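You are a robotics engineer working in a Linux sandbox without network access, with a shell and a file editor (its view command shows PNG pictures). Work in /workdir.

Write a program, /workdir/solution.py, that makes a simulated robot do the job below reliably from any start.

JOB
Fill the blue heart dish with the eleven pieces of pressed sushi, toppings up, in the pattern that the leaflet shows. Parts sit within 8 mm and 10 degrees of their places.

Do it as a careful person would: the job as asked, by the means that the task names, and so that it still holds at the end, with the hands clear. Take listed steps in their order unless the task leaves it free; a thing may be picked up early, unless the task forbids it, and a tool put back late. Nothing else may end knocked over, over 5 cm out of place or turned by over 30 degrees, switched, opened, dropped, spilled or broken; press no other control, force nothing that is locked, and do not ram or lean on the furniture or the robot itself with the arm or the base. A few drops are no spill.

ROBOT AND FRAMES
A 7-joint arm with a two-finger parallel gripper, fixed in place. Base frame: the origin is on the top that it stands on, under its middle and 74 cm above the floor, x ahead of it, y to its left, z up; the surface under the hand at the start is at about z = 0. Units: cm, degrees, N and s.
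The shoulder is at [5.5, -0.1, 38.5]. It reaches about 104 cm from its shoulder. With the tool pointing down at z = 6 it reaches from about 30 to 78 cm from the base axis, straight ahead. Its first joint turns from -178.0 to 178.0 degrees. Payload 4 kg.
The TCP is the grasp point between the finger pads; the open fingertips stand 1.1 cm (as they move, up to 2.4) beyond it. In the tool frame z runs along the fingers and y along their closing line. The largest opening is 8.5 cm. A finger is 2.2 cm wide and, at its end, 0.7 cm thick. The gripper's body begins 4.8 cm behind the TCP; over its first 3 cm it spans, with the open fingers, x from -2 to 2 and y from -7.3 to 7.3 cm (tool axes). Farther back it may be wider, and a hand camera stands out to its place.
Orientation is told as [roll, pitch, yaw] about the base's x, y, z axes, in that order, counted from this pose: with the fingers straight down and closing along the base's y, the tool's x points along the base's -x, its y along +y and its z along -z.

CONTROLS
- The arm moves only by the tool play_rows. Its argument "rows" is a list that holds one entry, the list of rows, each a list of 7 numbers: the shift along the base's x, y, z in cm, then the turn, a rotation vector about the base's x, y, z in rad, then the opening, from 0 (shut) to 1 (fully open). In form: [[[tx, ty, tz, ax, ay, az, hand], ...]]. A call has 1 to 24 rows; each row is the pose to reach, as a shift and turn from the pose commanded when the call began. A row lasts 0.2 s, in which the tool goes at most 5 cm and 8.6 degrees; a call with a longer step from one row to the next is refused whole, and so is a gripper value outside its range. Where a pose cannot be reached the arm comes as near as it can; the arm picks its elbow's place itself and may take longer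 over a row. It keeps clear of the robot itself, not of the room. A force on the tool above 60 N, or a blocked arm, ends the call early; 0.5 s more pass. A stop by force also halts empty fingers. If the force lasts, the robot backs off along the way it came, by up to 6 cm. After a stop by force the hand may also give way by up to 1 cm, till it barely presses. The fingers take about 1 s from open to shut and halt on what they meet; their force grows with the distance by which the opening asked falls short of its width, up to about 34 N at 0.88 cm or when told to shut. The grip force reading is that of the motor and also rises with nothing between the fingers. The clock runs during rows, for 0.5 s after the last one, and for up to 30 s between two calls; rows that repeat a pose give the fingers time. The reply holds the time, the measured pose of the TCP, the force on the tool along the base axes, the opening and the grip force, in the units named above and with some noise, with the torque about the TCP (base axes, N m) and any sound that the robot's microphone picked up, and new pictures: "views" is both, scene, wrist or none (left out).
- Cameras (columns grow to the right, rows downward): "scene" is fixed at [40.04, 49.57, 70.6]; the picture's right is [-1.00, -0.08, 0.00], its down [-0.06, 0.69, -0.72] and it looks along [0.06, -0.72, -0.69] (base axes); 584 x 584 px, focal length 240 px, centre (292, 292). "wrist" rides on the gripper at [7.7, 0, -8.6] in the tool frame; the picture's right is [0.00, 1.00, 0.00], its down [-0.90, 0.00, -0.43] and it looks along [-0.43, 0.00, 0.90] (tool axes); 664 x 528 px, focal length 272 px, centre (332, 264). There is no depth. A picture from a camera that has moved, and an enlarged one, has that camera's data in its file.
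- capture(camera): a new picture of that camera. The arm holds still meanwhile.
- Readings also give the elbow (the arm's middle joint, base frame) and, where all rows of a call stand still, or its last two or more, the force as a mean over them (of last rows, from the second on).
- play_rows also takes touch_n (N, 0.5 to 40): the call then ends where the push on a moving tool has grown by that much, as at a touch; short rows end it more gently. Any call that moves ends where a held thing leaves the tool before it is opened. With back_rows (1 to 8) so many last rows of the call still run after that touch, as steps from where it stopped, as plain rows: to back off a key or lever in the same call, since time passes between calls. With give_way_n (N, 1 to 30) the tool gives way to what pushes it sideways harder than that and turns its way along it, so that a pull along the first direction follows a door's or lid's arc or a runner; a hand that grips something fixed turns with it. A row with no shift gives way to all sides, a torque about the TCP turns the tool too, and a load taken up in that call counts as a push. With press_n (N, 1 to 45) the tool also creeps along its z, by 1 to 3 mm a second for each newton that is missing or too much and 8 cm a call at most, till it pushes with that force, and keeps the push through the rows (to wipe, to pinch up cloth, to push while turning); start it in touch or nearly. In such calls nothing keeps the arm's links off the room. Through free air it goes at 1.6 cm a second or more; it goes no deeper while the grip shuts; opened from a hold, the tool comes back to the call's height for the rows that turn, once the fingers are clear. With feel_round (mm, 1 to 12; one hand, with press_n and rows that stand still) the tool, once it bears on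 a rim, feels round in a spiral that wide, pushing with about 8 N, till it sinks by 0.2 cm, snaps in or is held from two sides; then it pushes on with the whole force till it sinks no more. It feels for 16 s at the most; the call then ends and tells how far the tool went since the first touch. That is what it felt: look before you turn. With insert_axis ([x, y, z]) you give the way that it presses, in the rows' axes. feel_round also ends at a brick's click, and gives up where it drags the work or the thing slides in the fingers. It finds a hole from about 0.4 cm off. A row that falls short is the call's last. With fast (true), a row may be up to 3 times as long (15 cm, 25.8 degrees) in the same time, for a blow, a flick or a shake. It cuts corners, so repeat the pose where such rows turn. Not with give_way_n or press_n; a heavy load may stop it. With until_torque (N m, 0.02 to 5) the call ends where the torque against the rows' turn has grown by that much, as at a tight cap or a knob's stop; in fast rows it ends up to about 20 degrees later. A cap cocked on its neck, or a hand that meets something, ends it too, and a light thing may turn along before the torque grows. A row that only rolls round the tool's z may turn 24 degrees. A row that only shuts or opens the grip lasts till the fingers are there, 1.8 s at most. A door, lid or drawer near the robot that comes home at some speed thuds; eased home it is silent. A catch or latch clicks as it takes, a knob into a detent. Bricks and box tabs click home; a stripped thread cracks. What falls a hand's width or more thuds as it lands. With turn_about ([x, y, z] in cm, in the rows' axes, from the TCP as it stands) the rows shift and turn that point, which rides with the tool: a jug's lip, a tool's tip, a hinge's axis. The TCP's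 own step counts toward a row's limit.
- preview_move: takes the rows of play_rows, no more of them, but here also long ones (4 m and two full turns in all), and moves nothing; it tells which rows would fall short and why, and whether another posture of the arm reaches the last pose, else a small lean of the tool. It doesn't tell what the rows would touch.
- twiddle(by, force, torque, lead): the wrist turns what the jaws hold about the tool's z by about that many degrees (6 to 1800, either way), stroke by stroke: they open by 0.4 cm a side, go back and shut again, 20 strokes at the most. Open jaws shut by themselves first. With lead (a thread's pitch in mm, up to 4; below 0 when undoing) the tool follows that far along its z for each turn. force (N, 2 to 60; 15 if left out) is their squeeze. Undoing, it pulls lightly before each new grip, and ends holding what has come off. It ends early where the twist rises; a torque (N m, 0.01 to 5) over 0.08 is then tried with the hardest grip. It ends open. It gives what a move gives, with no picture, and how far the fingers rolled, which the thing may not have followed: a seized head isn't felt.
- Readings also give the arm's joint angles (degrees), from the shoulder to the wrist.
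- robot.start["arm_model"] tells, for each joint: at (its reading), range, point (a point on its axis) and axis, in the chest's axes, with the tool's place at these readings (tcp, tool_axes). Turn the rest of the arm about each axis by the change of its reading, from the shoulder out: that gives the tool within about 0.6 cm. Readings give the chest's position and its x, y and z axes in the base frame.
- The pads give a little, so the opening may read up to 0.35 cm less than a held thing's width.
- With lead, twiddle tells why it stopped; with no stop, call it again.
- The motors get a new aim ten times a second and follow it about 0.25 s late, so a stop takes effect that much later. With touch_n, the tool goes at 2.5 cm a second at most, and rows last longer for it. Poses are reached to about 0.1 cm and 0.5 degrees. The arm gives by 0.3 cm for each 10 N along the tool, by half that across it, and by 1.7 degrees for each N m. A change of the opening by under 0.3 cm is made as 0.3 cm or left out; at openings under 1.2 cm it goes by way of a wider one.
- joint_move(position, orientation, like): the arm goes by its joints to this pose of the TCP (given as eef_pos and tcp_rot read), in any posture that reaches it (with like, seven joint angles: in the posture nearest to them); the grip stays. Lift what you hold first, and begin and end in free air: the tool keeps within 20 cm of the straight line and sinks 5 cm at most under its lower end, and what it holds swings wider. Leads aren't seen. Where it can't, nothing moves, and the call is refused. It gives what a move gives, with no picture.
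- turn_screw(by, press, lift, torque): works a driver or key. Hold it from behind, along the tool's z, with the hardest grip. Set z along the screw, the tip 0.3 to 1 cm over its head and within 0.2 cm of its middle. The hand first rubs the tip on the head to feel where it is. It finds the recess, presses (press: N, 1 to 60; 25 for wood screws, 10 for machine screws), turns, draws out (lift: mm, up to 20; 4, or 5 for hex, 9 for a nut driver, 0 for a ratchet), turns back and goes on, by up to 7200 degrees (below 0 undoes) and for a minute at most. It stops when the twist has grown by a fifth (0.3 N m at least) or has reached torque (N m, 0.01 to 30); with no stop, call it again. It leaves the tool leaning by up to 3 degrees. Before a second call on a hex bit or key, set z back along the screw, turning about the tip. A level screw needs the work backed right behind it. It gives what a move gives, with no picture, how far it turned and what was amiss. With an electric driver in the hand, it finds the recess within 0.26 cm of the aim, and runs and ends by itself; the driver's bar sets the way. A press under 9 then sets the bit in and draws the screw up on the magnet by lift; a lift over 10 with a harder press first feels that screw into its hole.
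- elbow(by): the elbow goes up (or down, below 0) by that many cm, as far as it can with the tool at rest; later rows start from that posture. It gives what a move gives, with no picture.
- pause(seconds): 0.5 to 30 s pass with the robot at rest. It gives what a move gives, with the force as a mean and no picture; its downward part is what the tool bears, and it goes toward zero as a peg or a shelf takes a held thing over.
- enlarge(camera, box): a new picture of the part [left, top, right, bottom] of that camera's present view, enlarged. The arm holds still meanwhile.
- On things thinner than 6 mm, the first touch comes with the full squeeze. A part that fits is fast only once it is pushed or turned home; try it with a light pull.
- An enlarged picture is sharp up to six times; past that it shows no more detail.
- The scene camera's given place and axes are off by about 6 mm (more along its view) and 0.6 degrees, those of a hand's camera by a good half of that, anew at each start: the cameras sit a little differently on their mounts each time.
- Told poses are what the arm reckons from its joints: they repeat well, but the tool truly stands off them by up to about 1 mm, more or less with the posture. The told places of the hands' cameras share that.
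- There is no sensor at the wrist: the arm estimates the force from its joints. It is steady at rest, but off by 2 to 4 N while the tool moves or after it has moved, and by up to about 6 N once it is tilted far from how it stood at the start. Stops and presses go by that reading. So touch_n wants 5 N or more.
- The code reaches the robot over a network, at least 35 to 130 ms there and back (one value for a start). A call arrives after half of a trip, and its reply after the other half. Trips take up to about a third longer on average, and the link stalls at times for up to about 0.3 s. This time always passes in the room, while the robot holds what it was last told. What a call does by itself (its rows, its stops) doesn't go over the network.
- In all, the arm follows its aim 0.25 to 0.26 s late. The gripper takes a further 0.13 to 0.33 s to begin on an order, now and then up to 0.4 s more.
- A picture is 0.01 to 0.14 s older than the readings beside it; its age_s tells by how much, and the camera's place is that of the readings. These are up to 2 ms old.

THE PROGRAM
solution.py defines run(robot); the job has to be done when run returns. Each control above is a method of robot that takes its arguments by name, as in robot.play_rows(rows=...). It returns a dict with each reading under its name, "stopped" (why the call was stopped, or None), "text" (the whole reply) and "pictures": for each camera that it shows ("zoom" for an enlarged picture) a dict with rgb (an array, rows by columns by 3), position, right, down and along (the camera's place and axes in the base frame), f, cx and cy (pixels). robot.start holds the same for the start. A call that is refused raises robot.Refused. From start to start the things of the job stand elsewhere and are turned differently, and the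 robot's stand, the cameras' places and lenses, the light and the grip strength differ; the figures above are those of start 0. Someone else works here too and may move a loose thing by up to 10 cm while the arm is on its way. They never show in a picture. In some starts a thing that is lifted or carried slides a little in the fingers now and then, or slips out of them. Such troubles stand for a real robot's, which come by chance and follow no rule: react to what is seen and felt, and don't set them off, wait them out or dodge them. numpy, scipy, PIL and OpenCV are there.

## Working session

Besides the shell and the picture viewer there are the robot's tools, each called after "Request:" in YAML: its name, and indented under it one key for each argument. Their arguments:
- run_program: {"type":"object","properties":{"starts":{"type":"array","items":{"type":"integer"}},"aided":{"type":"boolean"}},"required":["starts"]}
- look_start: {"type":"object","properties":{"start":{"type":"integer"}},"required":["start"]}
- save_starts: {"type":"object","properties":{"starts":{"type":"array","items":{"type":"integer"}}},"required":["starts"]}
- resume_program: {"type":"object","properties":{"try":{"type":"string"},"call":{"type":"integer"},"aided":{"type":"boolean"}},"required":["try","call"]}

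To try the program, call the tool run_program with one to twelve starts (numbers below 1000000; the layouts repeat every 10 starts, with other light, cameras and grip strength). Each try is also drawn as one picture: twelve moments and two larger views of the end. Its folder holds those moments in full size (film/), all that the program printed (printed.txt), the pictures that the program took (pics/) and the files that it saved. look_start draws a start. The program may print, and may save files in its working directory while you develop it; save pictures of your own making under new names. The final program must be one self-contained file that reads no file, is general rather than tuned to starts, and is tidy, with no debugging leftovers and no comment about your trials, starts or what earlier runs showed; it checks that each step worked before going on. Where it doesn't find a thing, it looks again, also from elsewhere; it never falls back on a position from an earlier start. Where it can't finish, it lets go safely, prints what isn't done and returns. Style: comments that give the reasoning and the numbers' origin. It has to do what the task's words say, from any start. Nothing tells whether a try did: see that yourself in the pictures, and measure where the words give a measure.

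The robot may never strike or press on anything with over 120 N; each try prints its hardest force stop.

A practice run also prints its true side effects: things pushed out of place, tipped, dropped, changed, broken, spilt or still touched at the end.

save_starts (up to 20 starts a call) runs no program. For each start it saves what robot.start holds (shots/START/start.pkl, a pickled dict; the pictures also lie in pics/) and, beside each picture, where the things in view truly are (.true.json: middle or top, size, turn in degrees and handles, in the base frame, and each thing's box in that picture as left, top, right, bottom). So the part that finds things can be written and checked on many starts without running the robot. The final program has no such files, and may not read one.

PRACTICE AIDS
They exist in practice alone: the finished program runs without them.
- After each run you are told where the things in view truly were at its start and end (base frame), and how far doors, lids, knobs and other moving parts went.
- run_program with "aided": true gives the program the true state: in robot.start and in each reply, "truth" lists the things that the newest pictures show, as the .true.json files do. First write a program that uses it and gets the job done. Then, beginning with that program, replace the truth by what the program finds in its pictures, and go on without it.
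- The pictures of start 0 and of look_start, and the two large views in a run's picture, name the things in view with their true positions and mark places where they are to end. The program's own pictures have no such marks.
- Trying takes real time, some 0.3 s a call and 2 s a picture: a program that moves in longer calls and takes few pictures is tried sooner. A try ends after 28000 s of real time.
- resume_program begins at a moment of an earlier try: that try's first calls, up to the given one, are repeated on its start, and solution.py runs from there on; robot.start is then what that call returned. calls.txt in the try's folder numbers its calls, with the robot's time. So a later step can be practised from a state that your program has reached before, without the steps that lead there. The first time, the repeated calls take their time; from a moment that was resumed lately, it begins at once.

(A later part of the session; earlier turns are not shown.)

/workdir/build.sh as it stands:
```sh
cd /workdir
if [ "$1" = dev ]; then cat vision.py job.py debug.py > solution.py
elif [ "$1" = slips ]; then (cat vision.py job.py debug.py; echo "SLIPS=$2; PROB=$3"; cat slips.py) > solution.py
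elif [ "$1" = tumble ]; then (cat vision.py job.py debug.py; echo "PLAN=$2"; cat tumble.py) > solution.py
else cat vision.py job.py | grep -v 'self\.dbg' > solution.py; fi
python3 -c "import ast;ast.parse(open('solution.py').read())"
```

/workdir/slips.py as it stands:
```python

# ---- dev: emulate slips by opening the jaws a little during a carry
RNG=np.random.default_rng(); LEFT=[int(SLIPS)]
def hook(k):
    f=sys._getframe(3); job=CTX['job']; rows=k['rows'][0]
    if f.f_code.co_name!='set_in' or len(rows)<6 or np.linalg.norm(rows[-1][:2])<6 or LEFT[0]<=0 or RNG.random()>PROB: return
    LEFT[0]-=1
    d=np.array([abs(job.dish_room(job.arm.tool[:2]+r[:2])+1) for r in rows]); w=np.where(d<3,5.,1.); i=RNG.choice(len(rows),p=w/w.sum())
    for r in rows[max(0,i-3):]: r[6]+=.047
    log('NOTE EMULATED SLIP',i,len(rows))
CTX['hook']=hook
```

View /workdir/m.png

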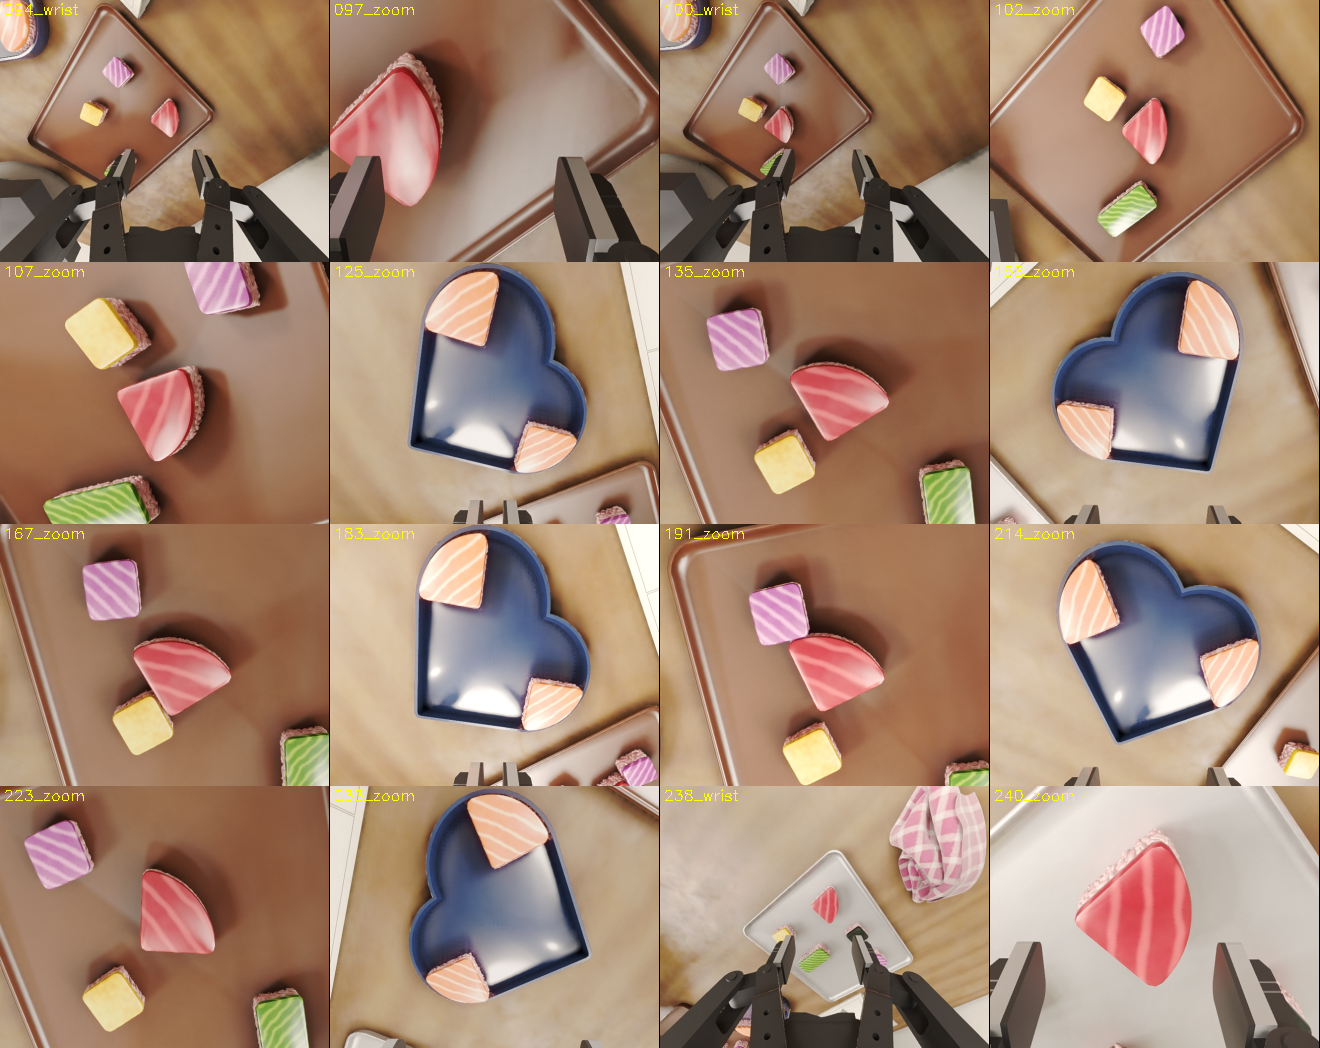

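```bash
cd /workdir && bash build.sh dev && awk 'length>120' vision.py job.py
```

```text
(no output)
```

Request:
run_program:
  starts: [311,200,133,305,330,308,323]
  aided: true

```text
start 311: the program ran to its end; ended at 352 s after 294 calls; force stops 0; side effects: none; picture: runs/053_start311/film.png
truly, at the start (base frame, cm): heart dish middle [34.6, 1.5, 1.1], turned -138.0 degrees; salmon sushi fan middle [57.3, 5.2, 1.6], turned -126.0 degrees; salmon sushi fan middle [13.6, -16.1, 1.6], turned -49.0 degrees; tuna sushi fan middle [19.0, -34.3, 1.6], turned -129.0 degrees; tuna sushi fan middle [53.8, 23.8, 1.6], turned -41.0 degrees; cucumber sushi bar middle [51.9, 11.9, 1.6], turned -132.0 degrees; cucumber sushi bar middle [8.1, -25.2, 1.6], turned -43.0 degrees; radish sushi square middle [64.6, 12.7, 1.6], turned -128.0 degrees; radish sushi square middle [25.6, -26.3, 1.6], turned -135.0 degrees; egg sushi square middle [46.0, 16.9, 1.6], turned -146.0 degrees; egg sushi square middle [19.2, -21.7, 1.6], turned -117.0 degrees; nori sushi square middle [59.4, 18.5, 1.6], turned -133.0 degrees; brown sushi tray middle [16.1, -25.0, 0.7], turned -129.0 degrees; sushi heart leaflet middle [57.8, -20.7, 13.3], turned -135.0 degrees
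truly, at the end (base frame, cm): heart dish middle [34.6, 1.5, 1.1], turned -138.0 degrees; salmon sushi fan middle [31.4, -5.5, 2.0], turned 178.0 degrees; salmon sushi fan middle [41.7, 4.3, 2.0], turned -3.0 degrees; tuna sushi fan middle [36.4, -5.6, 2.0], turned -93.0 degrees; tuna sushi fan middle [41.7, -0.8, 2.0], turned -92.0 degrees; cucumber sushi bar middle [36.1, 5.2, 2.0], turned 177.0 degrees; cucumber sushi bar middle [30.8, 0.5, 2.0], turned 87.0 degrees; radish sushi square middle [37.4, -1.4, 2.0], turned 177.0 degrees; radish sushi square middle [31.0, 5.5, 2.0], turned -94.0 degrees; egg sushi square middle [37.5, 1.9, 2.0], turned 177.0 degrees; egg sushi square middle [34.0, -1.3, 2.0], turned -93.0 degrees; nori sushi square middle [34.3, 2.0, 2.0], turned 177.0 degrees; steel sushi tray middle [55.3, 14.8, 0.7], turned -136.0 degrees; brown sushi tray middle [16.1, -25.0, 0.7], turned -129.0 degrees; sushi heart leaflet middle [57.8, -20.7, 13.3], turned -135.0 degrees
All eleven pieces are in place.

start 200: the program ran to its end; ended at 455 s after 326 calls; force stops 0; side effects: none; picture: runs/053_start200/film.png
truly, at the start (base frame, cm): heart dish middle [31.1, -9.9, 1.1], turned -120.0 degrees; salmon sushi fan middle [51.5, -3.2, 1.6], turned -125.0 degrees; salmon sushi fan middle [7.8, -23.4, 1.6], turned -58.0 degrees; tuna sushi fan middle [10.5, -42.2, 1.6], turned -138.0 degrees; tuna sushi fan middle [47.8, 15.4, 1.6], turned -40.0 degrees; cucumber sushi bar middle [46.0, 3.5, 1.6], turned -131.0 degrees; cucumber sushi bar middle [1.1, -31.6, 1.6], turned -52.0 degrees; radish sushi square middle [58.8, 4.4, 1.6], turned -127.0 degrees; radish sushi square middle [18.2, -35.2, 1.6], turned -144.0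 degrees; egg sushi square middle [40.1, 8.4, 1.6], turned -145.0 degrees; egg sushi square middle [12.5, -29.7, 1.6], turned -126.0 degrees; nori sushi square middle [53.5, 10.2, 1.6], turned -132.0 degrees; steel sushi tray middle [49.4, 6.4, 0.7], turned -135.0 degrees; napkin middle [61.3, 24.3, 2.3], its own corners [[60.8, 22.6, 0.1], [68.9, 19.0, 0.2], [58.5, 29.8, 5.3], [57.8, 34.1, 0.1]], 15% lying open; sushi heart leaflet middle [47.1, -32.4, 13.3], turned -136.0 degrees
truly, at the end (base frame, cm): heart dish middle [31.1, -9.9, 1.1], turned -120.0 degrees; salmon sushi fan middle [30.0, -17.5, 2.0], turned -165.0 degrees; salmon sushi fan middle [36.8, -5.1, 2.0], turned 17.0 degrees; tuna sushi fan middle [38.4, -10.1, 2.0], turned -75.0 degrees; tuna sushi fan middle [34.9, -16.2, 2.0], turned -75.0 degrees; cucumber sushi bar middle [31.1, -5.9, 2.0], turned -165.0 degrees; cucumber sushi bar middle [27.6, -12.1, 2.0], turned -75.0 degrees; radish sushi square middle [34.5, -12.0, 2.0], turned -73.0 degrees; radish sushi square middle [26.5, -7.2, 2.0], turned -74.0 degrees; egg sushi square middle [33.7, -8.7, 2.0], turned -165.0 degrees; egg sushi square middle [31.3, -12.8, 2.0], turned -75.0 degrees; nori sushi square middle [30.5, -9.6, 2.0], turned -165.0 degrees; steel sushi tray middle [49.4, 6.4, 0.7], turned -135.0 degrees; sushi heart leaflet middle [47.1, -32.4, 13.3], turned -136.0 degrees; brown sushi tray middle [9.0, -32.6, 0.7], turned -138.0 degrees; napkin middle [61.3, 24.3, 2.3], its own corners [[60.8, 22.6, 0.1], [68.9, 19.0, 0.2], [58.5, 29.8, 5.3], [57.8, 34.1, 0.1]], 15% lying open
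All eleven pieces are in place.

start 133: the program ran to its end; ended at 360 s after 288 calls; force stops 0; side effects: none; picture: runs/053_start133/film.png
truly, at the start (base frame, cm): heart dish middle [34.4, -5.0, 1.1], turned -141.0 degrees; salmon sushi fan middle [55.7, 4.5, 1.6], turned -130.0 degrees; salmon sushi fan middle [14.3, -16.1, 1.6], turned -54.0 degrees; tuna sushi fan middle [18.2, -34.7, 1.6], turned -134.0 degrees; tuna sushi fan middle [53.7, 23.3, 1.6], turned -45.0 degrees; cucumber sushi bar middle [50.8, 11.6, 1.6], turned -136.0 degrees; cucumber sushi bar middle [8.1, -24.7, 1.6], turned -48.0 degrees; radish sushi square middle [63.6, 11.5, 1.6], turned -132.0 degrees; radish sushi square middle [25.4, -27.3, 1.6], turned -140.0 degrees; egg sushi square middle [45.4, 17.0, 1.6], turned -150.0 degrees; egg sushi square middle [19.4, -22.1, 1.6], turned -122.0 degrees; nori sushi square middle [58.8, 17.7, 1.6], turned -137.0 degrees; sushi heart leaflet middle [58.6, -20.4, 13.3], turned -136.0 degrees; brown sushi tray middle [16.1, -25.2, 0.7], turned -134.0 degrees
truly, at the end (base frame, cm): heart dish middle [34.4, -5.0, 1.1], turned -141.0 degrees; salmon sushi fan middle [30.8, -11.7, 2.0], turned 175.0 degrees; salmon sushi fan middle [41.6, -2.7, 2.0], turned -6.0 degrees; tuna sushi fan middle [35.6, -12.2, 2.0], turned -99.0 degrees; tuna sushi fan middle [41.2, -7.7, 2.0], turned -96.0 degrees; cucumber sushi bar middle [36.1, -1.3, 2.0], turned 174.0 degrees; cucumber sushi bar middle [30.4, -5.8, 2.0], turned -96.0 degrees; radish sushi square middle [37.0, -8.1, 2.0], turned 173.0 degrees; radish sushi square middle [31.0, -0.8, 2.0], turned -96.0 degrees; egg sushi square middle [37.2, -4.8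, 2.0], turned 175.0 degrees; egg sushi square middle [33.5, -7.7, 2.0], turned -97.0 degrees; nori sushi square middle [34.0, -4.5, 2.0], turned 174.0 degrees; brown sushi tray middle [16.1, -25.2, 0.7], turned -134.0 degrees; sushi heart leaflet middle [58.6, -20.4, 13.3], turned -136.0 degrees; steel sushi tray middle [54.5, 14.3, 0.7], turned -140.0 degrees
All eleven pieces are in place.

start 305: the program ran to its end; ended at 409 s after 328 calls; force stops 0; side effects: none; picture: runs/053_start305/film.png
truly, at the start (base frame, cm): heart dish middle [35.1, -8.5, 1.1], turned -131.0 degrees; salmon sushi fan middle [56.3, 4.2, 1.6], turned -128.0 degrees; salmon sushi fan middle [16.2, -15.7, 1.6], turned -56.0 degrees; tuna sushi fan middle [19.6, -34.4, 1.6], turned -136.0 degrees; tuna sushi fan middle [53.6, 22.9, 1.6], turned -43.0 degrees; cucumber sushi bar middle [51.2, 11.1, 1.6], turned -134.0 degrees; cucumber sushi bar middle [9.8, -24.2, 1.6], turned -50.0 degrees; radish sushi square middle [64.0, 11.4, 1.6], turned -130.0 degrees; radish sushi square middle [27.0, -27.1, 1.6], turned -142.0 degrees; egg sushi square middle [45.6, 16.3, 1.6], turned -148.0 degrees; egg sushi square middle [21.1, -21.9, 1.6], turned -124.0 degrees; nori sushi square middle [59.0, 17.4, 1.6], turned -135.0 degrees; steel sushi tray middle [54.8, 13.9, 0.7], turned -138.0 degrees; sushi heart leaflet middle [55.1, -22.5, 13.3], turned -135.0 degrees; napkin middle [68.4, 31.4, 2.3], its own corners [[67.9, 29.7, 0.1], [76.0, 26.1, 0.2], [65.6, 36.9, 5.3], [64.8, 41.1, 0.1]], 15% lying open
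truly, at the end (base frame, cm): heart dish middle [35.1, -8.5, 1.1], turned -131.0 degrees; salmon sushi fan middle [32.7, -15.8, 2.0], turned -176.0 degrees; salmon sushi fan middle [41.6, -4.9, 2.0], turned 6.0 degrees; tuna sushi fan middle [42.2, -10.0, 2.0], turned -86.0 degrees; tuna sushi fan middle [37.7, -15.3, 2.0], turned -85.0 degrees; cucumber sushi bar middle [35.9, -4.6, 2.0], turned -176.0 degrees; cucumber sushi bar middle [31.3, -10.0, 2.0], turned -86.0 degrees; radish sushi square middle [38.1, -11.1, 2.0], turned -176.0 degrees; radish sushi square middle [31.0, -5.0, 2.0], turned -86.0 degrees; egg sushi square middle [34.8, -11.3, 2.0], turned -176.0 degrees; egg sushi square middle [37.7, -7.9, 2.0], turned -84.0 degrees; nori sushi square middle [34.6, -8.1, 2.0], turned -176.0 degrees; brown sushi tray middle [17.7, -24.8, 0.7], turned -136.0 degrees; sushi heart leaflet middle [55.1, -22.5, 13.3], turned -135.0 degrees; steel sushi tray middle [54.8, 13.9, 0.7], turned -138.0 degrees
All eleven pieces are in place.

start 330: the program ran to its end; ended at 317 s after 289 calls; force stops 0; side effects: none; picture: runs/053_start330/film.png
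truly, at the start (base frame, cm): heart dish middle [31.1, -9.9, 1.1], turned -120.0 degrees; salmon sushi fan middle [51.5, -3.2, 1.6], turned -125.0 degrees; salmon sushi fan middle [7.8, -23.4, 1.6], turned -58.0 degrees; tuna sushi fan middle [10.5, -42.2, 1.6], turned -138.0 degrees; tuna sushi fan middle [47.8, 15.4, 1.6], turned -40.0 degrees; cucumber sushi bar middle [46.0, 3.5, 1.6], turned -131.0 degrees; cucumber sushi bar middle [1.1, -31.6, 1.6], turned -52.0 degrees; radish sushi square middle [58.8, 4.4, 1.6], turned -127.0 degrees; radish sushi square middle [18.2, -35.2, 1.6], turned -144.0 degrees; egg sushi square middle [40.1, 8.4, 1.6], turned -145.0 degrees; egg sushi square middle [12.5, -29.7, 1.6], turned -126.0 degrees; nori sushi square middle [53.5, 10.2, 1.6], turned -132.0 degrees; brown sushi tray middle [9.0, -32.6, 0.7], turned -138.0 degrees; sushi heart leaflet middle [47.1, -32.4, 13.3], turned -136.0 degrees
truly, at the end (base frame, cm): heart dish middle [31.0, -9.9, 1.1], turned -120.0 degrees; salmon sushi fan middle [30.1, -17.5, 2.0], turned -164.0 degrees; salmon sushi fan middle [37.1, -5.2, 2.0], turned 16.0 degrees; tuna sushi fan middle [34.8, -16.1, 2.0], turned -75.0 degrees; tuna sushi fan middle [38.5, -9.9, 2.0], turned -74.0 degrees; cucumber sushi bar middle [27.7, -12.1, 2.0], turned 105.0 degrees; cucumber sushi bar middle [31.2, -5.9, 2.0], turned 15.0 degrees; radish sushi square middle [26.4, -7.2, 2.0], turned -75.0 degrees; radish sushi square middle [34.8, -11.8, 2.0], turned -75.0 degrees; egg sushi square middle [33.7, -8.7, 2.0], turned -165.0 degrees; egg sushi square middle [31.5, -12.8, 2.0], turned -75.0 degrees; nori sushi square middle [30.6, -9.5, 2.0], turned -165.0 degrees; sushi heart leaflet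 middle [47.1, -32.4, 13.3], turned -136.0 degrees; steel sushi tray middle [49.4, 6.4, 0.7], turned -135.0 degrees; brown sushi tray middle [9.0, -32.6, 0.7], turned -138.0 degrees
All eleven pieces are in place.

start 308: the program ran to its end; ended at 415 s after 347 calls; force stops 0; side effects: none; picture: runs/053_start308/film.png
truly, at the start (base frame, cm): heart dish middle [35.8, -5.2, 1.1], turned -163.0 degrees; salmon sushi fan middle [55.9, 4.1, 1.6], turned -127.0 degrees; salmon sushi fan middle [15.7, -16.3, 1.6], turned -57.0 degrees; tuna sushi fan middle [18.7, -35.1, 1.6], turned -137.0 degrees; tuna sushi fan middle [52.8, 22.7, 1.6], turned -42.0 degrees; cucumber sushi bar middle [50.6, 10.9, 1.6], turned -133.0 degrees; cucumber sushi bar middle [9.1, -24.7, 1.6], turned -51.0 degrees; radish sushi square middle [63.4, 11.4, 1.6], turned -129.0 degrees; radish sushi square middle [26.3, -28.0, 1.6], turned -143.0 degrees; egg sushi square middle [44.9, 16.0, 1.6], turned -147.0 degrees; egg sushi square middle [20.5, -22.6, 1.6], turned -125.0 degrees; nori sushi square middle [58.3, 17.3, 1.6], turned -134.0 degrees; sushi heart leaflet middle [59.0, -21.7, 13.3], turned -135.0 degrees
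truly, at the end (base frame, cm): heart dish middle [35.8, -5.2, 1.1], turned -163.0 degrees; salmon sushi fan middle [30.0, -10.1, 2.0], turned 153.0 degrees; salmon sushi fan middle [43.4, -5.6, 2.0], turned -26.0 degrees; tuna sushi fan middle [34.4, -12.4, 2.0], turned -117.0 degrees; tuna sushi fan middle [41.2, -10.2, 2.0], turned -117.0 degrees; cucumber sushi bar middle [38.4, -2.2, 2.0], turned 152.0 degrees; cucumber sushi bar middle [31.7, -4.7, 2.0], turned 62.0 degrees; radish sushi square middle [34.2, 0.0, 2.0], turned 153.0 degrees; radish sushi square middle [36.9, -9.1, 2.0], turned -118.0 degrees; egg sushi square middle [38.6, -6.2, 2.0], turned 152.0 degrees; egg sushi square middle [33.9, -7.5, 2.0], turned -117.0 degrees; nori sushi square middle [35.7, -4.6, 2.0], turned 152.0 degrees; brown sushi tray middle [17.0, -25.5, 0.7], turned -137.0 degrees; sushi heart leaflet middle [59.0, -21.7, 13.3], turned -135.0 degrees; steel sushi tray middle [54.1, 13.7, 0.7], turned -137.0 degrees
All eleven pieces are in place.

start 323: the program ran to its end; ended at 313 s after 276 calls; force stops 0; side effects: none; picture: runs/053_start323/film.png
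truly, at the start (base frame, cm): heart dish middle [34.4, -5.0, 1.1], turned -141.0 degrees; salmon sushi fan middle [55.7, 4.6, 1.6], turned -130.0 degrees; salmon sushi fan middle [14.3, -16.1, 1.6], turned -54.0 degrees; tuna sushi fan middle [18.2, -34.7, 1.6], turned -134.0 degrees; tuna sushi fan middle [53.7, 23.3, 1.6], turned -45.0 degrees; cucumber sushi bar middle [50.8, 11.6, 1.6], turned -136.0 degrees; cucumber sushi bar middle [8.1, -24.7, 1.6], turned -48.0 degrees; radish sushi square middle [63.6, 11.5, 1.6], turned -132.0 degrees; radish sushi square middle [25.4, -27.2, 1.6], turned -140.0 degrees; egg sushi square middle [45.4, 17.1, 1.6], turned -150.0 degrees; egg sushi square middle [19.4, -22.1, 1.6], turned -122.0 degrees; nori sushi square middle [58.8, 17.7, 1.6], turned -137.0 degrees; sushi heart leaflet middle [58.6, -20.3, 13.3], turned -136.0 degrees
truly, at the end (base frame, cm): heart dish middle [34.4, -5.0, 1.1], turned -141.0 degrees; salmon sushi fan middle [30.8, -11.6, 2.0], turned 174.0 degrees; salmon sushi fan middle [41.6, -2.8, 2.0], turned -7.0 degrees; tuna sushi fan middle [41.1, -7.8, 2.0], turned -98.0 degrees; tuna sushi fan middle [35.7, -12.1, 2.0], turned -97.0 degrees; cucumber sushi bar middle [30.5, -5.7, 2.0], turned 84.0 degrees; cucumber sushi bar middle [36.0, -1.3, 2.0], turned -6.0 degrees; radish sushi square middle [31.0, -0.7, 2.0], turned 172.0 degrees; radish sushi square middle [36.8, -8.1, 2.0], turned -95.0 degrees; egg sushi square middle [37.2, -4.7, 2.0], turned 174.0 degrees; egg sushi square middle [33.5, -7.8, 2.0], turned -96.0 degrees; nori sushi square middle [34.1, -4.4, 2.0], turned 174.0 degrees; brown sushi tray middle [16.1, -25.2, 0.7], turned -134.0 degrees; sushi heart leaflet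 middle [58.6, -20.3, 13.3], turned -136.0 degrees; steel sushi tray middle [54.5, 14.3, 0.7], turned -140.0 degrees
All eleven pieces are in place.
```

```bash
cd /workdir; for r in runs/053_*; do echo "== $r"; grep -E "VERDICT|NOTE|LOST|NONE|MOVED|GONE|real " $r/log.txt | cut -c1-150 | head -14; done
```

```text
== runs/053_start133
360.4 #288 VERDICT ok 1.3/1 1.1/0 1.2/-3 1.3/0 1.2/0 1.5/0 0.6/0 0.4/0 1.4/-1 0.6/1 0.9/-1
360.4 #288 real 614 s [ 91.  65.  51. 144. 156.  73.  99.]
== runs/053_start200
454.9 #326 VERDICT ok 1.7/0 2.9/2 1.7/0 1.4/0 1.8/0 1.6/0 0.4/1 0.4/0 0.8/0 0.1/0 1.2/2
454.9 #326 real 772 s [ 95.  58.  67. 144.  70.  72.  99.]
== runs/053_start305
105.6 #76 spot tuna 2 NONE []
124.7 #91 NOTE locate [ 19.3  -25.38   2.7 ] merit 0.88 tilt 1 tuna s [18.1, -26.0, 1.6] err [-0.12  0.07 -0.  ] tilt 0
124.7 #91 hunt NOTE tuna [  17.98  -25.96    2.8  -134.72    0.      0.  ] tilt 0 ['0.86']
124.7 #91 measure_neighbours NOTE ['err [-0.1   0.08  0.11  0.39] tilt 0'] ['0.85']
148.7 #98 nudge NOTE tuna True [array([ 16.47, -22.83])] [ 18.45 -26.26  12.   -60.     0.     0.  ]
167.5 #112 NOTE locate [ 16.11 -22.36   2.7 ] merit 0.85 tilt 6 tuna s [16.7, -24.0, 1.6] err [-0.13  0.14 -0.05] tilt 0
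167.5 #112 hunt NOTE tuna [  16.58  -23.94    2.79 -116.31    0.      0.  ] tilt 0 ['0.82']
167.5 #112 measure_neighbours NOTE ['err [-0.14  0.07  0.11  0.47] tilt 0', 'err [-0.11  0.05  0.12  0.47] tilt 0'] ['0.81', '0.82']
409.0 #328 VERDICT ok 2.0/0 2.8/2 1.6/1 0.6/0 1.3/0 1.1/0 0.7/0 0.5/0 0.5/0 1.9/2 0.2/0
409.0 #328 real 676 s [ 88.  63.  59. 143. 156.  65. 115.]
== runs/053_start308
218.8 #166 in_hand LOST [ 0.01  0.02 -0.58 -1.02  0.15] q [0.35 0.38 0.36] 
220.0 #168 fill NOTE failure 1 last q0.90
238.1 #181 NOTE locate [40.15  2.59  2.7 ] merit 0.80 tilt 0 cucumb [41.7, 3.8, 1.2] err [-0.08 -0.11  0.01] tilt 0
238.1 #181 hunt NOTE cucumber [  41.62    3.65    2.35 -126.64    0.      0.  ] tilt 0 ['0.81']
414.8 #347 VERDICT ok 1.7/1 2.9/2 2.0/1 2.2/1 3.2/0 3.0/0 0.9/1 1.1/0 1.6/1 1.3/0 1.1/0
414.8 #347 real 714 s [ 99.  66.  78. 144.  57.  69.  96.]
== runs/053_start311
352.1 #294 VERDICT ok 2.6/1 2.4/0 2.1/0 2.9/1 0.5/0 1.4/0 0.3/-1 1.5/0 0.3/0 0.9/0 1.5/0
352.1 #294 real 608 s [ 86.  66.  52. 144. 100.  71. 123.]
== runs/053_start323
312.5 #276 VERDICT ok 0.5/0 0.1/-1 0.7/-1 1.2/-2 0.7/0 0.8/0 1.5/-2 1.5/0 1.4/0 1.3/0 1.1/1
312.5 #276 real 560 s [ 86.  63.  48. 144.  52.  58.  95.]
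== runs/053_start330
317.2 #289 VERDICT ok 2.1/1 1.9/1 1.1/0 3.3/1 1.0/0 0.7/0 0.4/0 2.0/0 2.4/0 1.0/0 3.6/0
317.2 #289 real 559 s [ 99.  62.  60. 144.  65.  63. 118.]
```

```bash
cd /workdir && bash build.sh && cp solution.py solution_054.py && awk 'length>120' solution.py | wc -l && python3 -m pyflakes solution.py 2>&1 | head; grep -n -i "dbg\|truth\|open(\|start 0\|trial" solution.py; wc -l solution.py
```

```text
0
python3.13: No module named pyflakes
1461 solution.py
```

Request:
run_program:
  starts: [400,401,402,403,404,405,406,407,408,409]

```text
start 400: the program ran to its end; ended at 392 s after 298 calls; force stops 0; side effects: none; picture: runs/054_start400/film.png
truly, at the start (base frame, cm): heart dish middle [31.1, -9.9, 1.1], turned -120.0 degrees; salmon sushi fan middle [51.5, -3.2, 1.6], turned -125.0 degrees; salmon sushi fan middle [7.8, -23.4, 1.6], turned -58.0 degrees; tuna sushi fan middle [10.5, -42.2, 1.6], turned -138.0 degrees; tuna sushi fan middle [47.8, 15.4, 1.6], turned -40.0 degrees; cucumber sushi bar middle [46.0, 3.5, 1.6], turned -131.0 degrees; cucumber sushi bar middle [1.1, -31.6, 1.6], turned -52.0 degrees; radish sushi square middle [58.8, 4.4, 1.6], turned -127.0 degrees; radish sushi square middle [18.2, -35.2, 1.6], turned -144.0 degrees; egg sushi square middle [40.1, 8.4, 1.6], turned -145.0 degrees; egg sushi square middle [12.5, -29.7, 1.6], turned -126.0 degrees; nori sushi square middle [53.5, 10.2, 1.6], turned -132.0 degrees; steel sushi tray middle [49.4, 6.4, 0.7], turned -135.0 degrees; napkin middle [61.3, 24.3, 2.3], its own corners [[60.8, 22.6, 0.1], [68.9, 19.0, 0.2], [58.5, 29.8, 5.3], [57.8, 34.1, 0.1]], 15% lying open; sushi heart leaflet middle [47.1, -32.4, 13.3], turned -136.0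 degrees
truly, at the end (base frame, cm): heart dish middle [31.0, -9.9, 1.1], turned -120.0 degrees; salmon sushi fan middle [30.1, -17.5, 2.0], turned -164.0 degrees; salmon sushi fan middle [37.0, -5.1, 2.0], turned 16.0 degrees; tuna sushi fan middle [38.4, -10.0, 2.0], turned -74.0 degrees; tuna sushi fan middle [34.9, -16.2, 2.0], turned -75.0 degrees; cucumber sushi bar middle [31.2, -5.9, 2.0], turned -165.0 degrees; cucumber sushi bar middle [27.7, -12.1, 2.0], turned -75.0 degrees; radish sushi square middle [26.5, -7.2, 2.0], turned -75.0 degrees; radish sushi square middle [34.6, -11.9, 2.0], turned -75.0 degrees; egg sushi square middle [33.6, -8.7, 2.0], turned -166.0 degrees; egg sushi square middle [31.5, -12.8, 2.0], turned -75.0 degrees; nori sushi square middle [30.5, -9.5, 2.0], turned -165.0 degrees; sushi heart leaflet middle [47.1, -32.4, 13.3], turned -136.0 degrees; steel sushi tray middle [49.4, 6.4, 0.7], turned -135.0 degrees; brown sushi tray middle [9.0, -32.6, 0.7], turned -138.0 degrees
All eleven pieces are in place.

start 401: the program ran to its end; ended at 336 s after 280 calls; force stops 0; side effects: none; picture: runs/054_start401/film.png
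truly, at the start (base frame, cm): heart dish middle [34.6, 1.5, 1.1], turned -138.0 degrees; salmon sushi fan middle [57.3, 5.2, 1.6], turned -126.0 degrees; salmon sushi fan middle [13.6, -16.1, 1.6], turned -49.0 degrees; tuna sushi fan middle [19.0, -34.3, 1.6], turned -129.0 degrees; tuna sushi fan middle [53.8, 23.8, 1.6], turned -41.0 degrees; cucumber sushi bar middle [51.9, 11.9, 1.6], turned -132.0 degrees; cucumber sushi bar middle [8.1, -25.2, 1.6], turned -43.0 degrees; radish sushi square middle [64.6, 12.7, 1.6], turned -128.0 degrees; radish sushi square middle [25.6, -26.3, 1.6], turned -135.0 degrees; egg sushi square middle [46.0, 16.9, 1.6], turned -146.0 degrees; egg sushi square middle [19.2, -21.7, 1.6], turned -117.0 degrees; nori sushi square middle [59.4, 18.5, 1.6], turned -133.0 degrees; steel sushi tray middle [55.3, 14.8, 0.7], turned -136.0 degrees; napkin middle [68.4, 31.4, 2.3], its own corners [[67.9, 29.7, 0.1], [76.0, 26.1, 0.2], [65.6, 36.9, 5.3], [64.8, 41.1, 0.1]], 15% lying open
truly, at the end (base frame, cm): heart dish middle [34.6, 1.5, 1.1], turned -138.0 degrees; salmon sushi fan middle [31.5, -5.2, 2.0], turned 178.0 degrees; salmon sushi fan middle [41.8, 4.2, 2.0], turned -3.0 degrees; tuna sushi fan middle [41.5, -0.9, 2.0], turned -93.0 degrees; tuna sushi fan middle [36.4, -5.6, 2.0], turned -92.0 degrees; cucumber sushi bar middle [30.8, 0.5, 2.0], turned -92.0 degrees; cucumber sushi bar middle [36.1, 5.3, 2.0], turned -3.0 degrees; radish sushi square middle [31.0, 5.6, 2.0], turned 178.0 degrees; radish sushi square middle [37.4, -1.5, 2.0], turned -92.0 degrees; egg sushi square middle [34.1, -1.1, 2.0], turned 176.0 degrees; egg sushi square middle [37.4, 1.8, 2.0], turned -91.0 degrees; nori sushi square middle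 [34.2, 2.1, 2.0], turned 177.0 degrees; steel sushi tray middle [55.3, 14.8, 0.7], turned -136.0 degrees; brown sushi tray middle [16.1, -25.0, 0.7], turned -129.0 degrees; sushi heart leaflet middle [57.8, -20.7, 13.3], turned -135.0 degrees
All eleven pieces are in place.

start 402: the program ran to its end; ended at 326 s after 280 calls; force stops 0; side effects: none; picture: runs/054_start402/film.png
truly, at the start (base frame, cm): heart dish middle [33.8, -6.7, 1.1], turned -128.0 degrees; salmon sushi fan middle [58.1, 4.0, 1.6], turned -123.0 degrees; salmon sushi fan middle [16.6, -15.1, 1.6], turned -57.0 degrees; tuna sushi fan middle [19.4, -34.0, 1.6], turned -137.0 degrees; tuna sushi fan middle [53.7, 22.4, 1.6], turned -38.0 degrees; cucumber sushi bar middle [52.4, 10.4, 1.6], turned -129.0 degrees; cucumber sushi bar middle [9.9, -23.4, 1.6], turned -51.0 degrees; radish sushi square middle [65.1, 11.9, 1.6], turned -125.0 degrees; radish sushi square middle [27.0, -26.9, 1.6], turned -143.0 degrees; egg sushi square middle [46.3, 15.1, 1.6], turned -143.0 degrees; egg sushi square middle [21.3, -21.5, 1.6], turned -125.0 degrees; nori sushi square middle [59.5, 17.4, 1.6], turned -130.0 degrees; steel sushi tray middle [55.7, 13.5, 0.7], turned -133.0 degrees; sushi heart leaflet middle [57.6, -21.4, 13.3], turned -134.0 degrees; napkin middle [68.4, 31.4, 2.3], its own corners [[67.9, 29.7, 0.1], [76.0, 26.1, 0.2], [65.6, 36.9, 5.3], [64.8, 41.1, 0.1]], 15% lying open
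truly, at the end (base frame, cm): heart dish middle [33.8, -6.7, 1.1], turned -128.0 degrees; salmon sushi fan middle [31.8, -14.1, 2.0], turned -173.0 degrees; salmon sushi fan middle [40.3, -2.9, 2.0], turned 7.0 degrees; tuna sushi fan middle [41.0, -7.9, 2.0], turned -82.0 degrees; tuna sushi fan middle [36.8, -13.4, 2.0], turned -83.0 degrees; cucumber sushi bar middle [34.6, -2.8, 2.0], turned -173.0 degrees; cucumber sushi bar middle [30.2, -8.4, 2.0], turned -83.0 degrees; radish sushi square middle [29.6, -3.4, 2.0], turned -173.0 degrees; radish sushi square middle [37.0, -9.2, 2.0], turned -83.0 degrees; egg sushi square middle [33.7, -9.6, 2.0], turned -174.0 degrees; egg sushi square middle [36.5, -6.0, 2.0], turned -83.0 degrees; nori sushi square middle [33.3, -6.3, 2.0], turned -173.0 degrees; brown sushi tray middle [17.8, -24.3, 0.7], turned -137.0 degrees; sushi heart leaflet middle [57.6, -21.4, 13.3], turned -134.0 degrees; steel sushi tray middle [55.7, 13.5, 0.7], turned -133.0 degrees
All eleven pieces are in place.

start 403: the program ran to its end; ended at 342 s after 275 calls; force stops 0; side effects: none; picture: runs/054_start403/film.png
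truly, at the start (base frame, cm): heart dish middle [34.4, -5.0, 1.1], turned -141.0 degrees; salmon sushi fan middle [55.7, 4.5, 1.6], turned -130.0 degrees; salmon sushi fan middle [14.3, -16.1, 1.6], turned -54.0 degrees; tuna sushi fan middle [18.2, -34.7, 1.6], turned -134.0 degrees; tuna sushi fan middle [53.7, 23.3, 1.6], turned -45.0 degrees; cucumber sushi bar middle [50.8, 11.6, 1.6], turned -136.0 degrees; cucumber sushi bar middle [8.1, -24.7, 1.6], turned -48.0 degrees; radish sushi square middle [63.6, 11.5, 1.6], turned -132.0 degrees; radish sushi square middle [25.4, -27.3, 1.6], turned -140.0 degrees; egg sushi square middle [45.4, 17.0, 1.6], turned -150.0 degrees; egg sushi square middle [19.4, -22.1, 1.6], turned -122.0 degrees; nori sushi square middle [58.8, 17.7, 1.6], turned -137.0 degrees; brown sushi tray middle [16.1, -25.2, 0.7], turned -134.0 degrees; sushi heart leaflet middle [58.6, -20.4, 13.3], turned -136.0 degrees
truly, at the end (base frame, cm): heart dish middle [34.4, -5.0, 1.1], turned -141.0 degrees; salmon sushi fan middle [30.7, -11.7, 2.0], turned 174.0 degrees; salmon sushi fan middle [41.7, -2.9, 2.0], turned -6.0 degrees; tuna sushi fan middle [35.6, -12.2, 2.0], turned -96.0 degrees; tuna sushi fan middle [41.1, -7.8, 2.0], turned -97.0 degrees; cucumber sushi bar middle [30.5, -5.7, 2.0], turned 84.0 degrees; cucumber sushi bar middle [36.1, -1.3, 2.0], turned -6.0 degrees; radish sushi square middle [37.0, -8.1, 2.0], turned 175.0 degrees; radish sushi square middle [31.0, -0.8, 2.0], turned -96.0 degrees; egg sushi square middle [37.4, -4.8, 2.0], turned 175.0 degrees; egg sushi square middle [33.6, -7.8, 2.0], turned -96.0 degrees; nori sushi square middle [34.1, -4.4, 2.0], turned 174.0 degrees; brown sushi tray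 middle [16.1, -25.2, 0.7], turned -134.0 degrees; sushi heart leaflet middle [58.6, -20.4, 13.3], turned -136.0 degrees; steel sushi tray middle [54.5, 14.3, 0.7], turned -140.0 degrees
All eleven pieces are in place.

start 404: the program ran to its end; ended at 348 s after 284 calls; force stops 0; side effects: none; picture: runs/054_start404/film.png
truly, at the start (base frame, cm): heart dish middle [37.5, -6.1, 1.1], turned -112.0 degrees; salmon sushi fan middle [56.5, 4.5, 1.6], turned -127.0 degrees; salmon sushi fan middle [16.7, -14.5, 1.6], turned -52.0 degrees; tuna sushi fan middle [21.1, -33.0, 1.6], turned -132.0 degrees; tuna sushi fan middle [53.6, 23.1, 1.6], turned -42.0 degrees; cucumber sushi bar middle [51.3, 11.3, 1.6], turned -133.0 degrees; cucumber sushi bar middle [10.8, -23.3, 1.6], turned -46.0 degrees; radish sushi square middle [64.1, 11.7, 1.6], turned -129.0 degrees; radish sushi square middle [28.2, -25.3, 1.6], turned -138.0 degrees; egg sushi square middle [45.6, 16.5, 1.6], turned -147.0 degrees; egg sushi square middle [22.0, -20.4, 1.6], turned -120.0 degrees; nori sushi square middle [59.0, 17.7, 1.6], turned -134.0 degrees; sushi heart leaflet middle [55.1, -22.5, 13.3], turned -135.0 degrees; brown sushi tray middle [18.7, -23.5, 0.7], turned -132.0 degrees
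truly, at the end (base frame, cm): heart dish middle [37.5, -6.1, 1.1], turned -112.0 degrees; salmon sushi fan middle [37.6, -13.6, 2.0], turned -156.0 degrees; salmon sushi fan middle [42.9, -0.6, 2.0], turned 24.0 degrees; tuna sushi fan middle [42.3, -11.7, 2.0], turned -66.0 degrees; tuna sushi fan middle [44.8, -5.2, 2.0], turned -67.0 degrees; cucumber sushi bar middle [37.3, -2.1, 2.0], turned -157.0 degrees; cucumber sushi bar middle [34.4, -8.8, 2.0], turned -67.0 degrees; radish sushi square middle [41.3, -7.6, 2.0], turned -156.0 degrees; radish sushi square middle [32.6, -4.1, 2.0], turned -67.0 degrees; egg sushi square middle [40.0, -4.5, 2.0], turned -157.0 degrees; egg sushi square middle [38.2, -8.9, 2.0], turned -67.0 degrees; nori sushi square middle [36.9, -5.9, 2.0], turned -157.0 degrees; sushi heart leaflet middle [55.1, -22.5, 13.3], turned -135.0 degrees; brown sushi tray middle [18.7, -23.5, 0.7], turned -132.0 degrees; steel sushi tray middle [54.8, 14.1, 0.7], turned -137.0 degrees
All eleven pieces are in place.

start 405: the program ran to its end; ended at 354 s after 294 calls; force stops 0; side effects: none; picture: runs/054_start405/film.png
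truly, at the start (base frame, cm): heart dish middle [35.1, -8.5, 1.1], turned -131.0 degrees; salmon sushi fan middle [56.3, 4.2, 1.6], turned -128.0 degrees; salmon sushi fan middle [16.2, -15.7, 1.6], turned -56.0 degrees; tuna sushi fan middle [19.6, -34.4, 1.6], turned -136.0 degrees; tuna sushi fan middle [53.6, 22.9, 1.6], turned -43.0 degrees; cucumber sushi bar middle [51.2, 11.1, 1.6], turned -134.0 degrees; cucumber sushi bar middle [9.8, -24.2, 1.6], turned -50.0 degrees; radish sushi square middle [64.0, 11.4, 1.6], turned -130.0 degrees; radish sushi square middle [27.0, -27.1, 1.6], turned -142.0 degrees; egg sushi square middle [45.6, 16.3, 1.6], turned -148.0 degrees; egg sushi square middle [21.1, -21.9, 1.6], turned -124.0 degrees; nori sushi square middle [59.0, 17.4, 1.6], turned -135.0 degrees; sushi heart leaflet middle [55.1, -22.5, 13.3], turned -135.0 degrees; brown sushi tray middle [17.7, -24.8, 0.7], turned -136.0 degrees
truly, at the end (base frame, cm): heart dish middle [35.1, -8.5, 1.1], turned -131.0 degrees; salmon sushi fan middle [32.8, -15.9, 2.0], turned -175.0 degrees; salmon sushi fan middle [41.9, -5.1, 2.0], turned 4.0 degrees; tuna sushi fan middle [37.6, -15.5, 2.0], turned -86.0 degrees; tuna sushi fan middle [42.2, -10.0, 2.0], turned -85.0 degrees; cucumber sushi bar middle [36.1, -4.7, 2.0], turned -176.0 degrees; cucumber sushi bar middle [31.3, -10.1, 2.0], turned -86.0 degrees; radish sushi square middle [38.2, -11.3, 2.0], turned -176.0 degrees; radish sushi square middle [30.9, -5.0, 2.0], turned -88.0 degrees; egg sushi square middle [34.7, -11.5, 2.0], turned -175.0 degrees; egg sushi square middle [37.9, -7.9, 2.0], turned -86.0 degrees; nori sushi square middle [34.7, -8.2, 2.0], turned -176.0 degrees; brown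 sushi tray middle [17.7, -24.8, 0.7], turned -136.0 degrees; sushi heart leaflet middle [55.1, -22.5, 13.3], turned -135.0 degrees; steel sushi tray middle [54.8, 13.9, 0.7], turned -138.0 degrees
All eleven pieces are in place.

start 406: the program ran to its end; ended at 349 s after 285 calls; force stops 0; side effects: none; picture: runs/054_start406/film.png
truly, at the start (base frame, cm): heart dish middle [32.7, -5.2, 1.1], turned -131.0 degrees; salmon sushi fan middle [57.1, 4.4, 1.6], turned -127.0 degrees; salmon sushi fan middle [15.0, -16.1, 1.6], turned -56.0 degrees; tuna sushi fan middle [18.1, -34.8, 1.6], turned -136.0 degrees; tuna sushi fan middle [54.1, 23.0, 1.6], turned -42.0 degrees; cucumber sushi bar middle [51.9, 11.2, 1.6], turned -133.0 degrees; cucumber sushi bar middle [8.4, -24.4, 1.6], turned -50.0 degrees; radish sushi square middle [64.6, 11.7, 1.6], turned -129.0 degrees; radish sushi square middle [25.6, -27.7, 1.6], turned -142.0 degrees; egg sushi square middle [46.1, 16.3, 1.6], turned -147.0 degrees; egg sushi square middle [19.8, -22.3, 1.6], turned -124.0 degrees; nori sushi square middle [59.5, 17.6, 1.6], turned -134.0 degrees; sushi heart leaflet middle [56.7, -21.2, 13.3], turned -136.0 degrees; steel sushi tray middle [55.4, 14.0, 0.7], turned -137.0 degrees
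truly, at the end (base frame, cm): heart dish middle [32.7, -5.2, 1.1], turned -131.0 degrees; salmon sushi fan middle [30.3, -12.4, 2.0], turned -176.0 degrees; salmon sushi fan middle [39.4, -1.7, 2.0], turned 4.0 degrees; tuna sushi fan middle [35.2, -12.0, 2.0], turned -86.0 degrees; tuna sushi fan middle [39.9, -6.5, 2.0], turned -84.0 degrees; cucumber sushi bar middle [33.7, -1.2, 2.0], turned -176.0 degrees; cucumber sushi bar middle [29.0, -6.5, 2.0], turned -87.0 degrees; radish sushi square middle [35.8, -7.7, 2.0], turned -177.0 degrees; radish sushi square middle [28.6, -1.5, 2.0], turned -86.0 degrees; egg sushi square middle [35.6, -4.4, 2.0], turned -177.0 degrees; egg sushi square middle [32.3, -8.0, 2.0], turned -88.0 degrees; nori sushi square middle [32.3, -4.7, 2.0], turned -176.0 degrees; brown sushi tray middle [16.3, -25.2, 0.7], turned -136.0 degrees; sushi heart leaflet middle [56.7, -21.2, 13.3], turned -136.0 degrees; steel sushi tray middle [55.4, 14.0, 0.7], turned -137.0 degrees
All eleven pieces are in place.

start 407: the program ran to its end; ended at 328 s after 282 calls; force stops 0; side effects: none; picture: runs/054_start407/film.png
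truly, at the start (base frame, cm): heart dish middle [35.9, -4.5, 1.1], turned -135.0 degrees; salmon sushi fan middle [56.0, 5.1, 1.6], turned -131.0 degrees; salmon sushi fan middle [13.0, -16.6, 1.6], turned -48.0 degrees; tuna sushi fan middle [18.8, -34.7, 1.6], turned -128.0 degrees; tuna sushi fan middle [54.2, 23.9, 1.6], turned -46.0 degrees; cucumber sushi bar middle [51.2, 12.2, 1.6], turned -137.0 degrees; cucumber sushi bar middle [7.8, -25.9, 1.6], turned -42.0 degrees; radish sushi square middle [64.0, 11.9, 1.6], turned -133.0 degrees; radish sushi square middle [25.2, -26.6, 1.6], turned -134.0 degrees; egg sushi square middle [45.8, 17.7, 1.6], turned -151.0 degrees; egg sushi square middle [18.7, -22.1, 1.6], turned -116.0 degrees; nori sushi square middle [59.2, 18.1, 1.6], turned -138.0 degrees; sushi heart leaflet middle [55.5, -23.1, 13.3], turned -134.0 degrees; steel sushi tray middle [54.9, 14.8, 0.7], turned -141.0 degrees; napkin middle [68.4, 31.4, 2.3], its own corners [[67.9, 29.7, 0.1], [76.0, 26.1, 0.2], [65.6, 36.9, 5.3], [64.8, 41.1, 0.1]], 15% lying open
truly, at the end (base frame, cm): heart dish middle [35.9, -4.5, 1.1], turned -135.0 degrees; salmon sushi fan middle [32.9, -11.6, 2.0], turned -179.0 degrees; salmon sushi fan middle [42.9, -1.5, 2.0], turned -1.0 degrees; tuna sushi fan middle [43.0, -6.6, 2.0], turned -90.0 degrees; tuna sushi fan middle [38.0, -11.5, 2.0], turned -89.0 degrees; cucumber sushi bar middle [37.2, -0.6, 2.0], turned -180.0 degrees; cucumber sushi bar middle [32.0, -5.8, 2.0], turned -90.0 degrees; radish sushi square middle [32.2, -0.8, 2.0], turned 180.0 degrees; radish sushi square middle [38.7, -7.4, 2.0], turned -90.0 degrees; egg sushi square middle [38.8, -4.0, 2.0], turned 180.0 degrees; egg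 sushi square middle [35.3, -7.4, 2.0], turned -90.0 degrees; nori sushi square middle [35.5, -4.1, 2.0], turned 180.0 degrees; sushi heart leaflet middle [55.5, -23.1, 13.3], turned -134.0 degrees; brown sushi tray middle [15.7, -25.5, 0.7], turned -128.0 degrees; steel sushi tray middle [54.9, 14.8, 0.7], turned -141.0 degrees
All eleven pieces are in place.

start 408: the program ran to its end; ended at 321 s after 275 calls; force stops 0; side effects: none; picture: runs/054_start408/film.png
truly, at the start (base frame, cm): heart dish middle [35.8, -5.2, 1.1], turned -163.0 degrees; salmon sushi fan middle [55.9, 4.1, 1.6], turned -127.0 degrees; salmon sushi fan middle [15.7, -16.3, 1.6], turned -57.0 degrees; tuna sushi fan middle [18.7, -35.1, 1.6], turned -137.0 degrees; tuna sushi fan middle [52.8, 22.7, 1.6], turned -42.0 degrees; cucumber sushi bar middle [50.6, 10.9, 1.6], turned -133.0 degrees; cucumber sushi bar middle [9.1, -24.7, 1.6], turned -51.0 degrees; radish sushi square middle [63.4, 11.4, 1.6], turned -129.0 degrees; radish sushi square middle [26.3, -28.0, 1.6], turned -143.0 degrees; egg sushi square middle [44.9, 16.0, 1.6], turned -147.0 degrees; egg sushi square middle [20.5, -22.6, 1.6], turned -125.0 degrees; nori sushi square middle [58.3, 17.3, 1.6], turned -134.0 degrees; brown sushi tray middle [17.0, -25.5, 0.7], turned -137.0 degrees; sushi heart leaflet middle [59.0, -21.7, 13.3], turned -135.0 degrees
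truly, at the end (base frame, cm): heart dish middle [35.8, -5.2, 1.1], turned -163.0 degrees; salmon sushi fan middle [30.0, -10.0, 2.0], turned 152.0 degrees; salmon sushi fan middle [43.3, -5.7, 2.0], turned -27.0 degrees; tuna sushi fan middle [34.5, -12.4, 2.0], turned -117.0 degrees; tuna sushi fan middle [41.1, -10.3, 2.0], turned -117.0 degrees; cucumber sushi bar middle [38.6, -2.3, 2.0], turned 152.0 degrees; cucumber sushi bar middle [31.8, -4.4, 2.0], turned 62.0 degrees; radish sushi square middle [37.0, -9.0, 2.0], turned 152.0 degrees; radish sushi square middle [34.3, 0.0, 2.0], turned -117.0 degrees; egg sushi square middle [38.4, -5.9, 2.0], turned 154.0 degrees; egg sushi square middle [34.1, -7.4, 2.0], turned -117.0 degrees; nori sushi square middle [35.6, -4.5, 2.0], turned 151.0 degrees; brown sushi tray middle [17.0, -25.5, 0.7], turned -137.0 degrees; sushi heart leaflet middle [59.0, -21.7, 13.3], turned -135.0 degrees; steel sushi tray middle [54.1, 13.7, 0.7], turned -137.0 degrees
All eleven pieces are in place.

start 409: the program ran to its end; ended at 1445 s after 853 calls; force stops 0; side effects: none; picture: runs/054_start409/film.png
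truly, at the start (base frame, cm): heart dish middle [37.2, -5.1, 1.1], turned -130.0 degrees; salmon sushi fan middle [56.3, 4.3, 1.6], turned -130.0 degrees; salmon sushi fan middle [14.8, -15.5, 1.6], turned -56.0 degrees; tuna sushi fan middle [18.0, -34.2, 1.6], turned -136.0 degrees; tuna sushi fan middle [54.2, 23.1, 1.6], turned -45.0 degrees; cucumber sushi bar middle [51.4, 11.3, 1.6], turned -136.0 degrees; cucumber sushi bar middle [8.3, -23.9, 1.6], turned -50.0 degrees; radish sushi square middle [64.2, 11.3, 1.6], turned -132.0 degrees; radish sushi square middle [25.5, -27.1, 1.6], turned -142.0 degrees; egg sushi square middle [45.9, 16.8, 1.6], turned -150.0 degrees; egg sushi square middle [19.7, -21.7, 1.6], turned -124.0 degrees; nori sushi square middle [59.4, 17.4, 1.6], turned -137.0 degrees; sushi heart leaflet middle [55.6, -23.5, 13.3], turned -136.0 degrees; brown sushi tray middle [16.2, -24.6, 0.7], turned -136.0 degrees
truly, at the end (base frame, cm): heart dish middle [37.2, -5.1, 1.1], turned -130.0 degrees; salmon sushi fan middle [35.1, -12.4, 2.0], turned -174.0 degrees; salmon sushi fan middle [44.0, -1.5, 2.0], turned 5.0 degrees; tuna sushi fan middle [40.0, -11.9, 2.0], turned -84.0 degrees; tuna sushi fan middle [44.4, -6.5, 2.0], turned -85.0 degrees; cucumber sushi bar middle [33.6, -6.8, 2.0], turned -84.0 degrees; cucumber sushi bar middle [38.1, -1.2, 2.0], turned 5.0 degrees; radish sushi square middle [33.0, -1.7, 2.0], turned -84.0 degrees; radish sushi square middle [40.4, -7.8, 2.0], turned -85.0 degrees; egg sushi square middle [40.0, -4.4, 2.0], turned -173.0 degrees; egg sushi square middle [37.0, -8.0, 2.0], turned -84.0 degrees; nori sushi square middle [36.7, -4.7, 2.0], turned -175.0 degrees; sushi heart leaflet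 middle [55.6, -23.5, 13.3], turned -136.0 degrees; brown sushi tray middle [16.2, -24.6, 0.7], turned -136.0 degrees; steel sushi tray middle [55.0, 14.0, 0.7], turned -140.0 degrees
All eleven pieces are in place.
```

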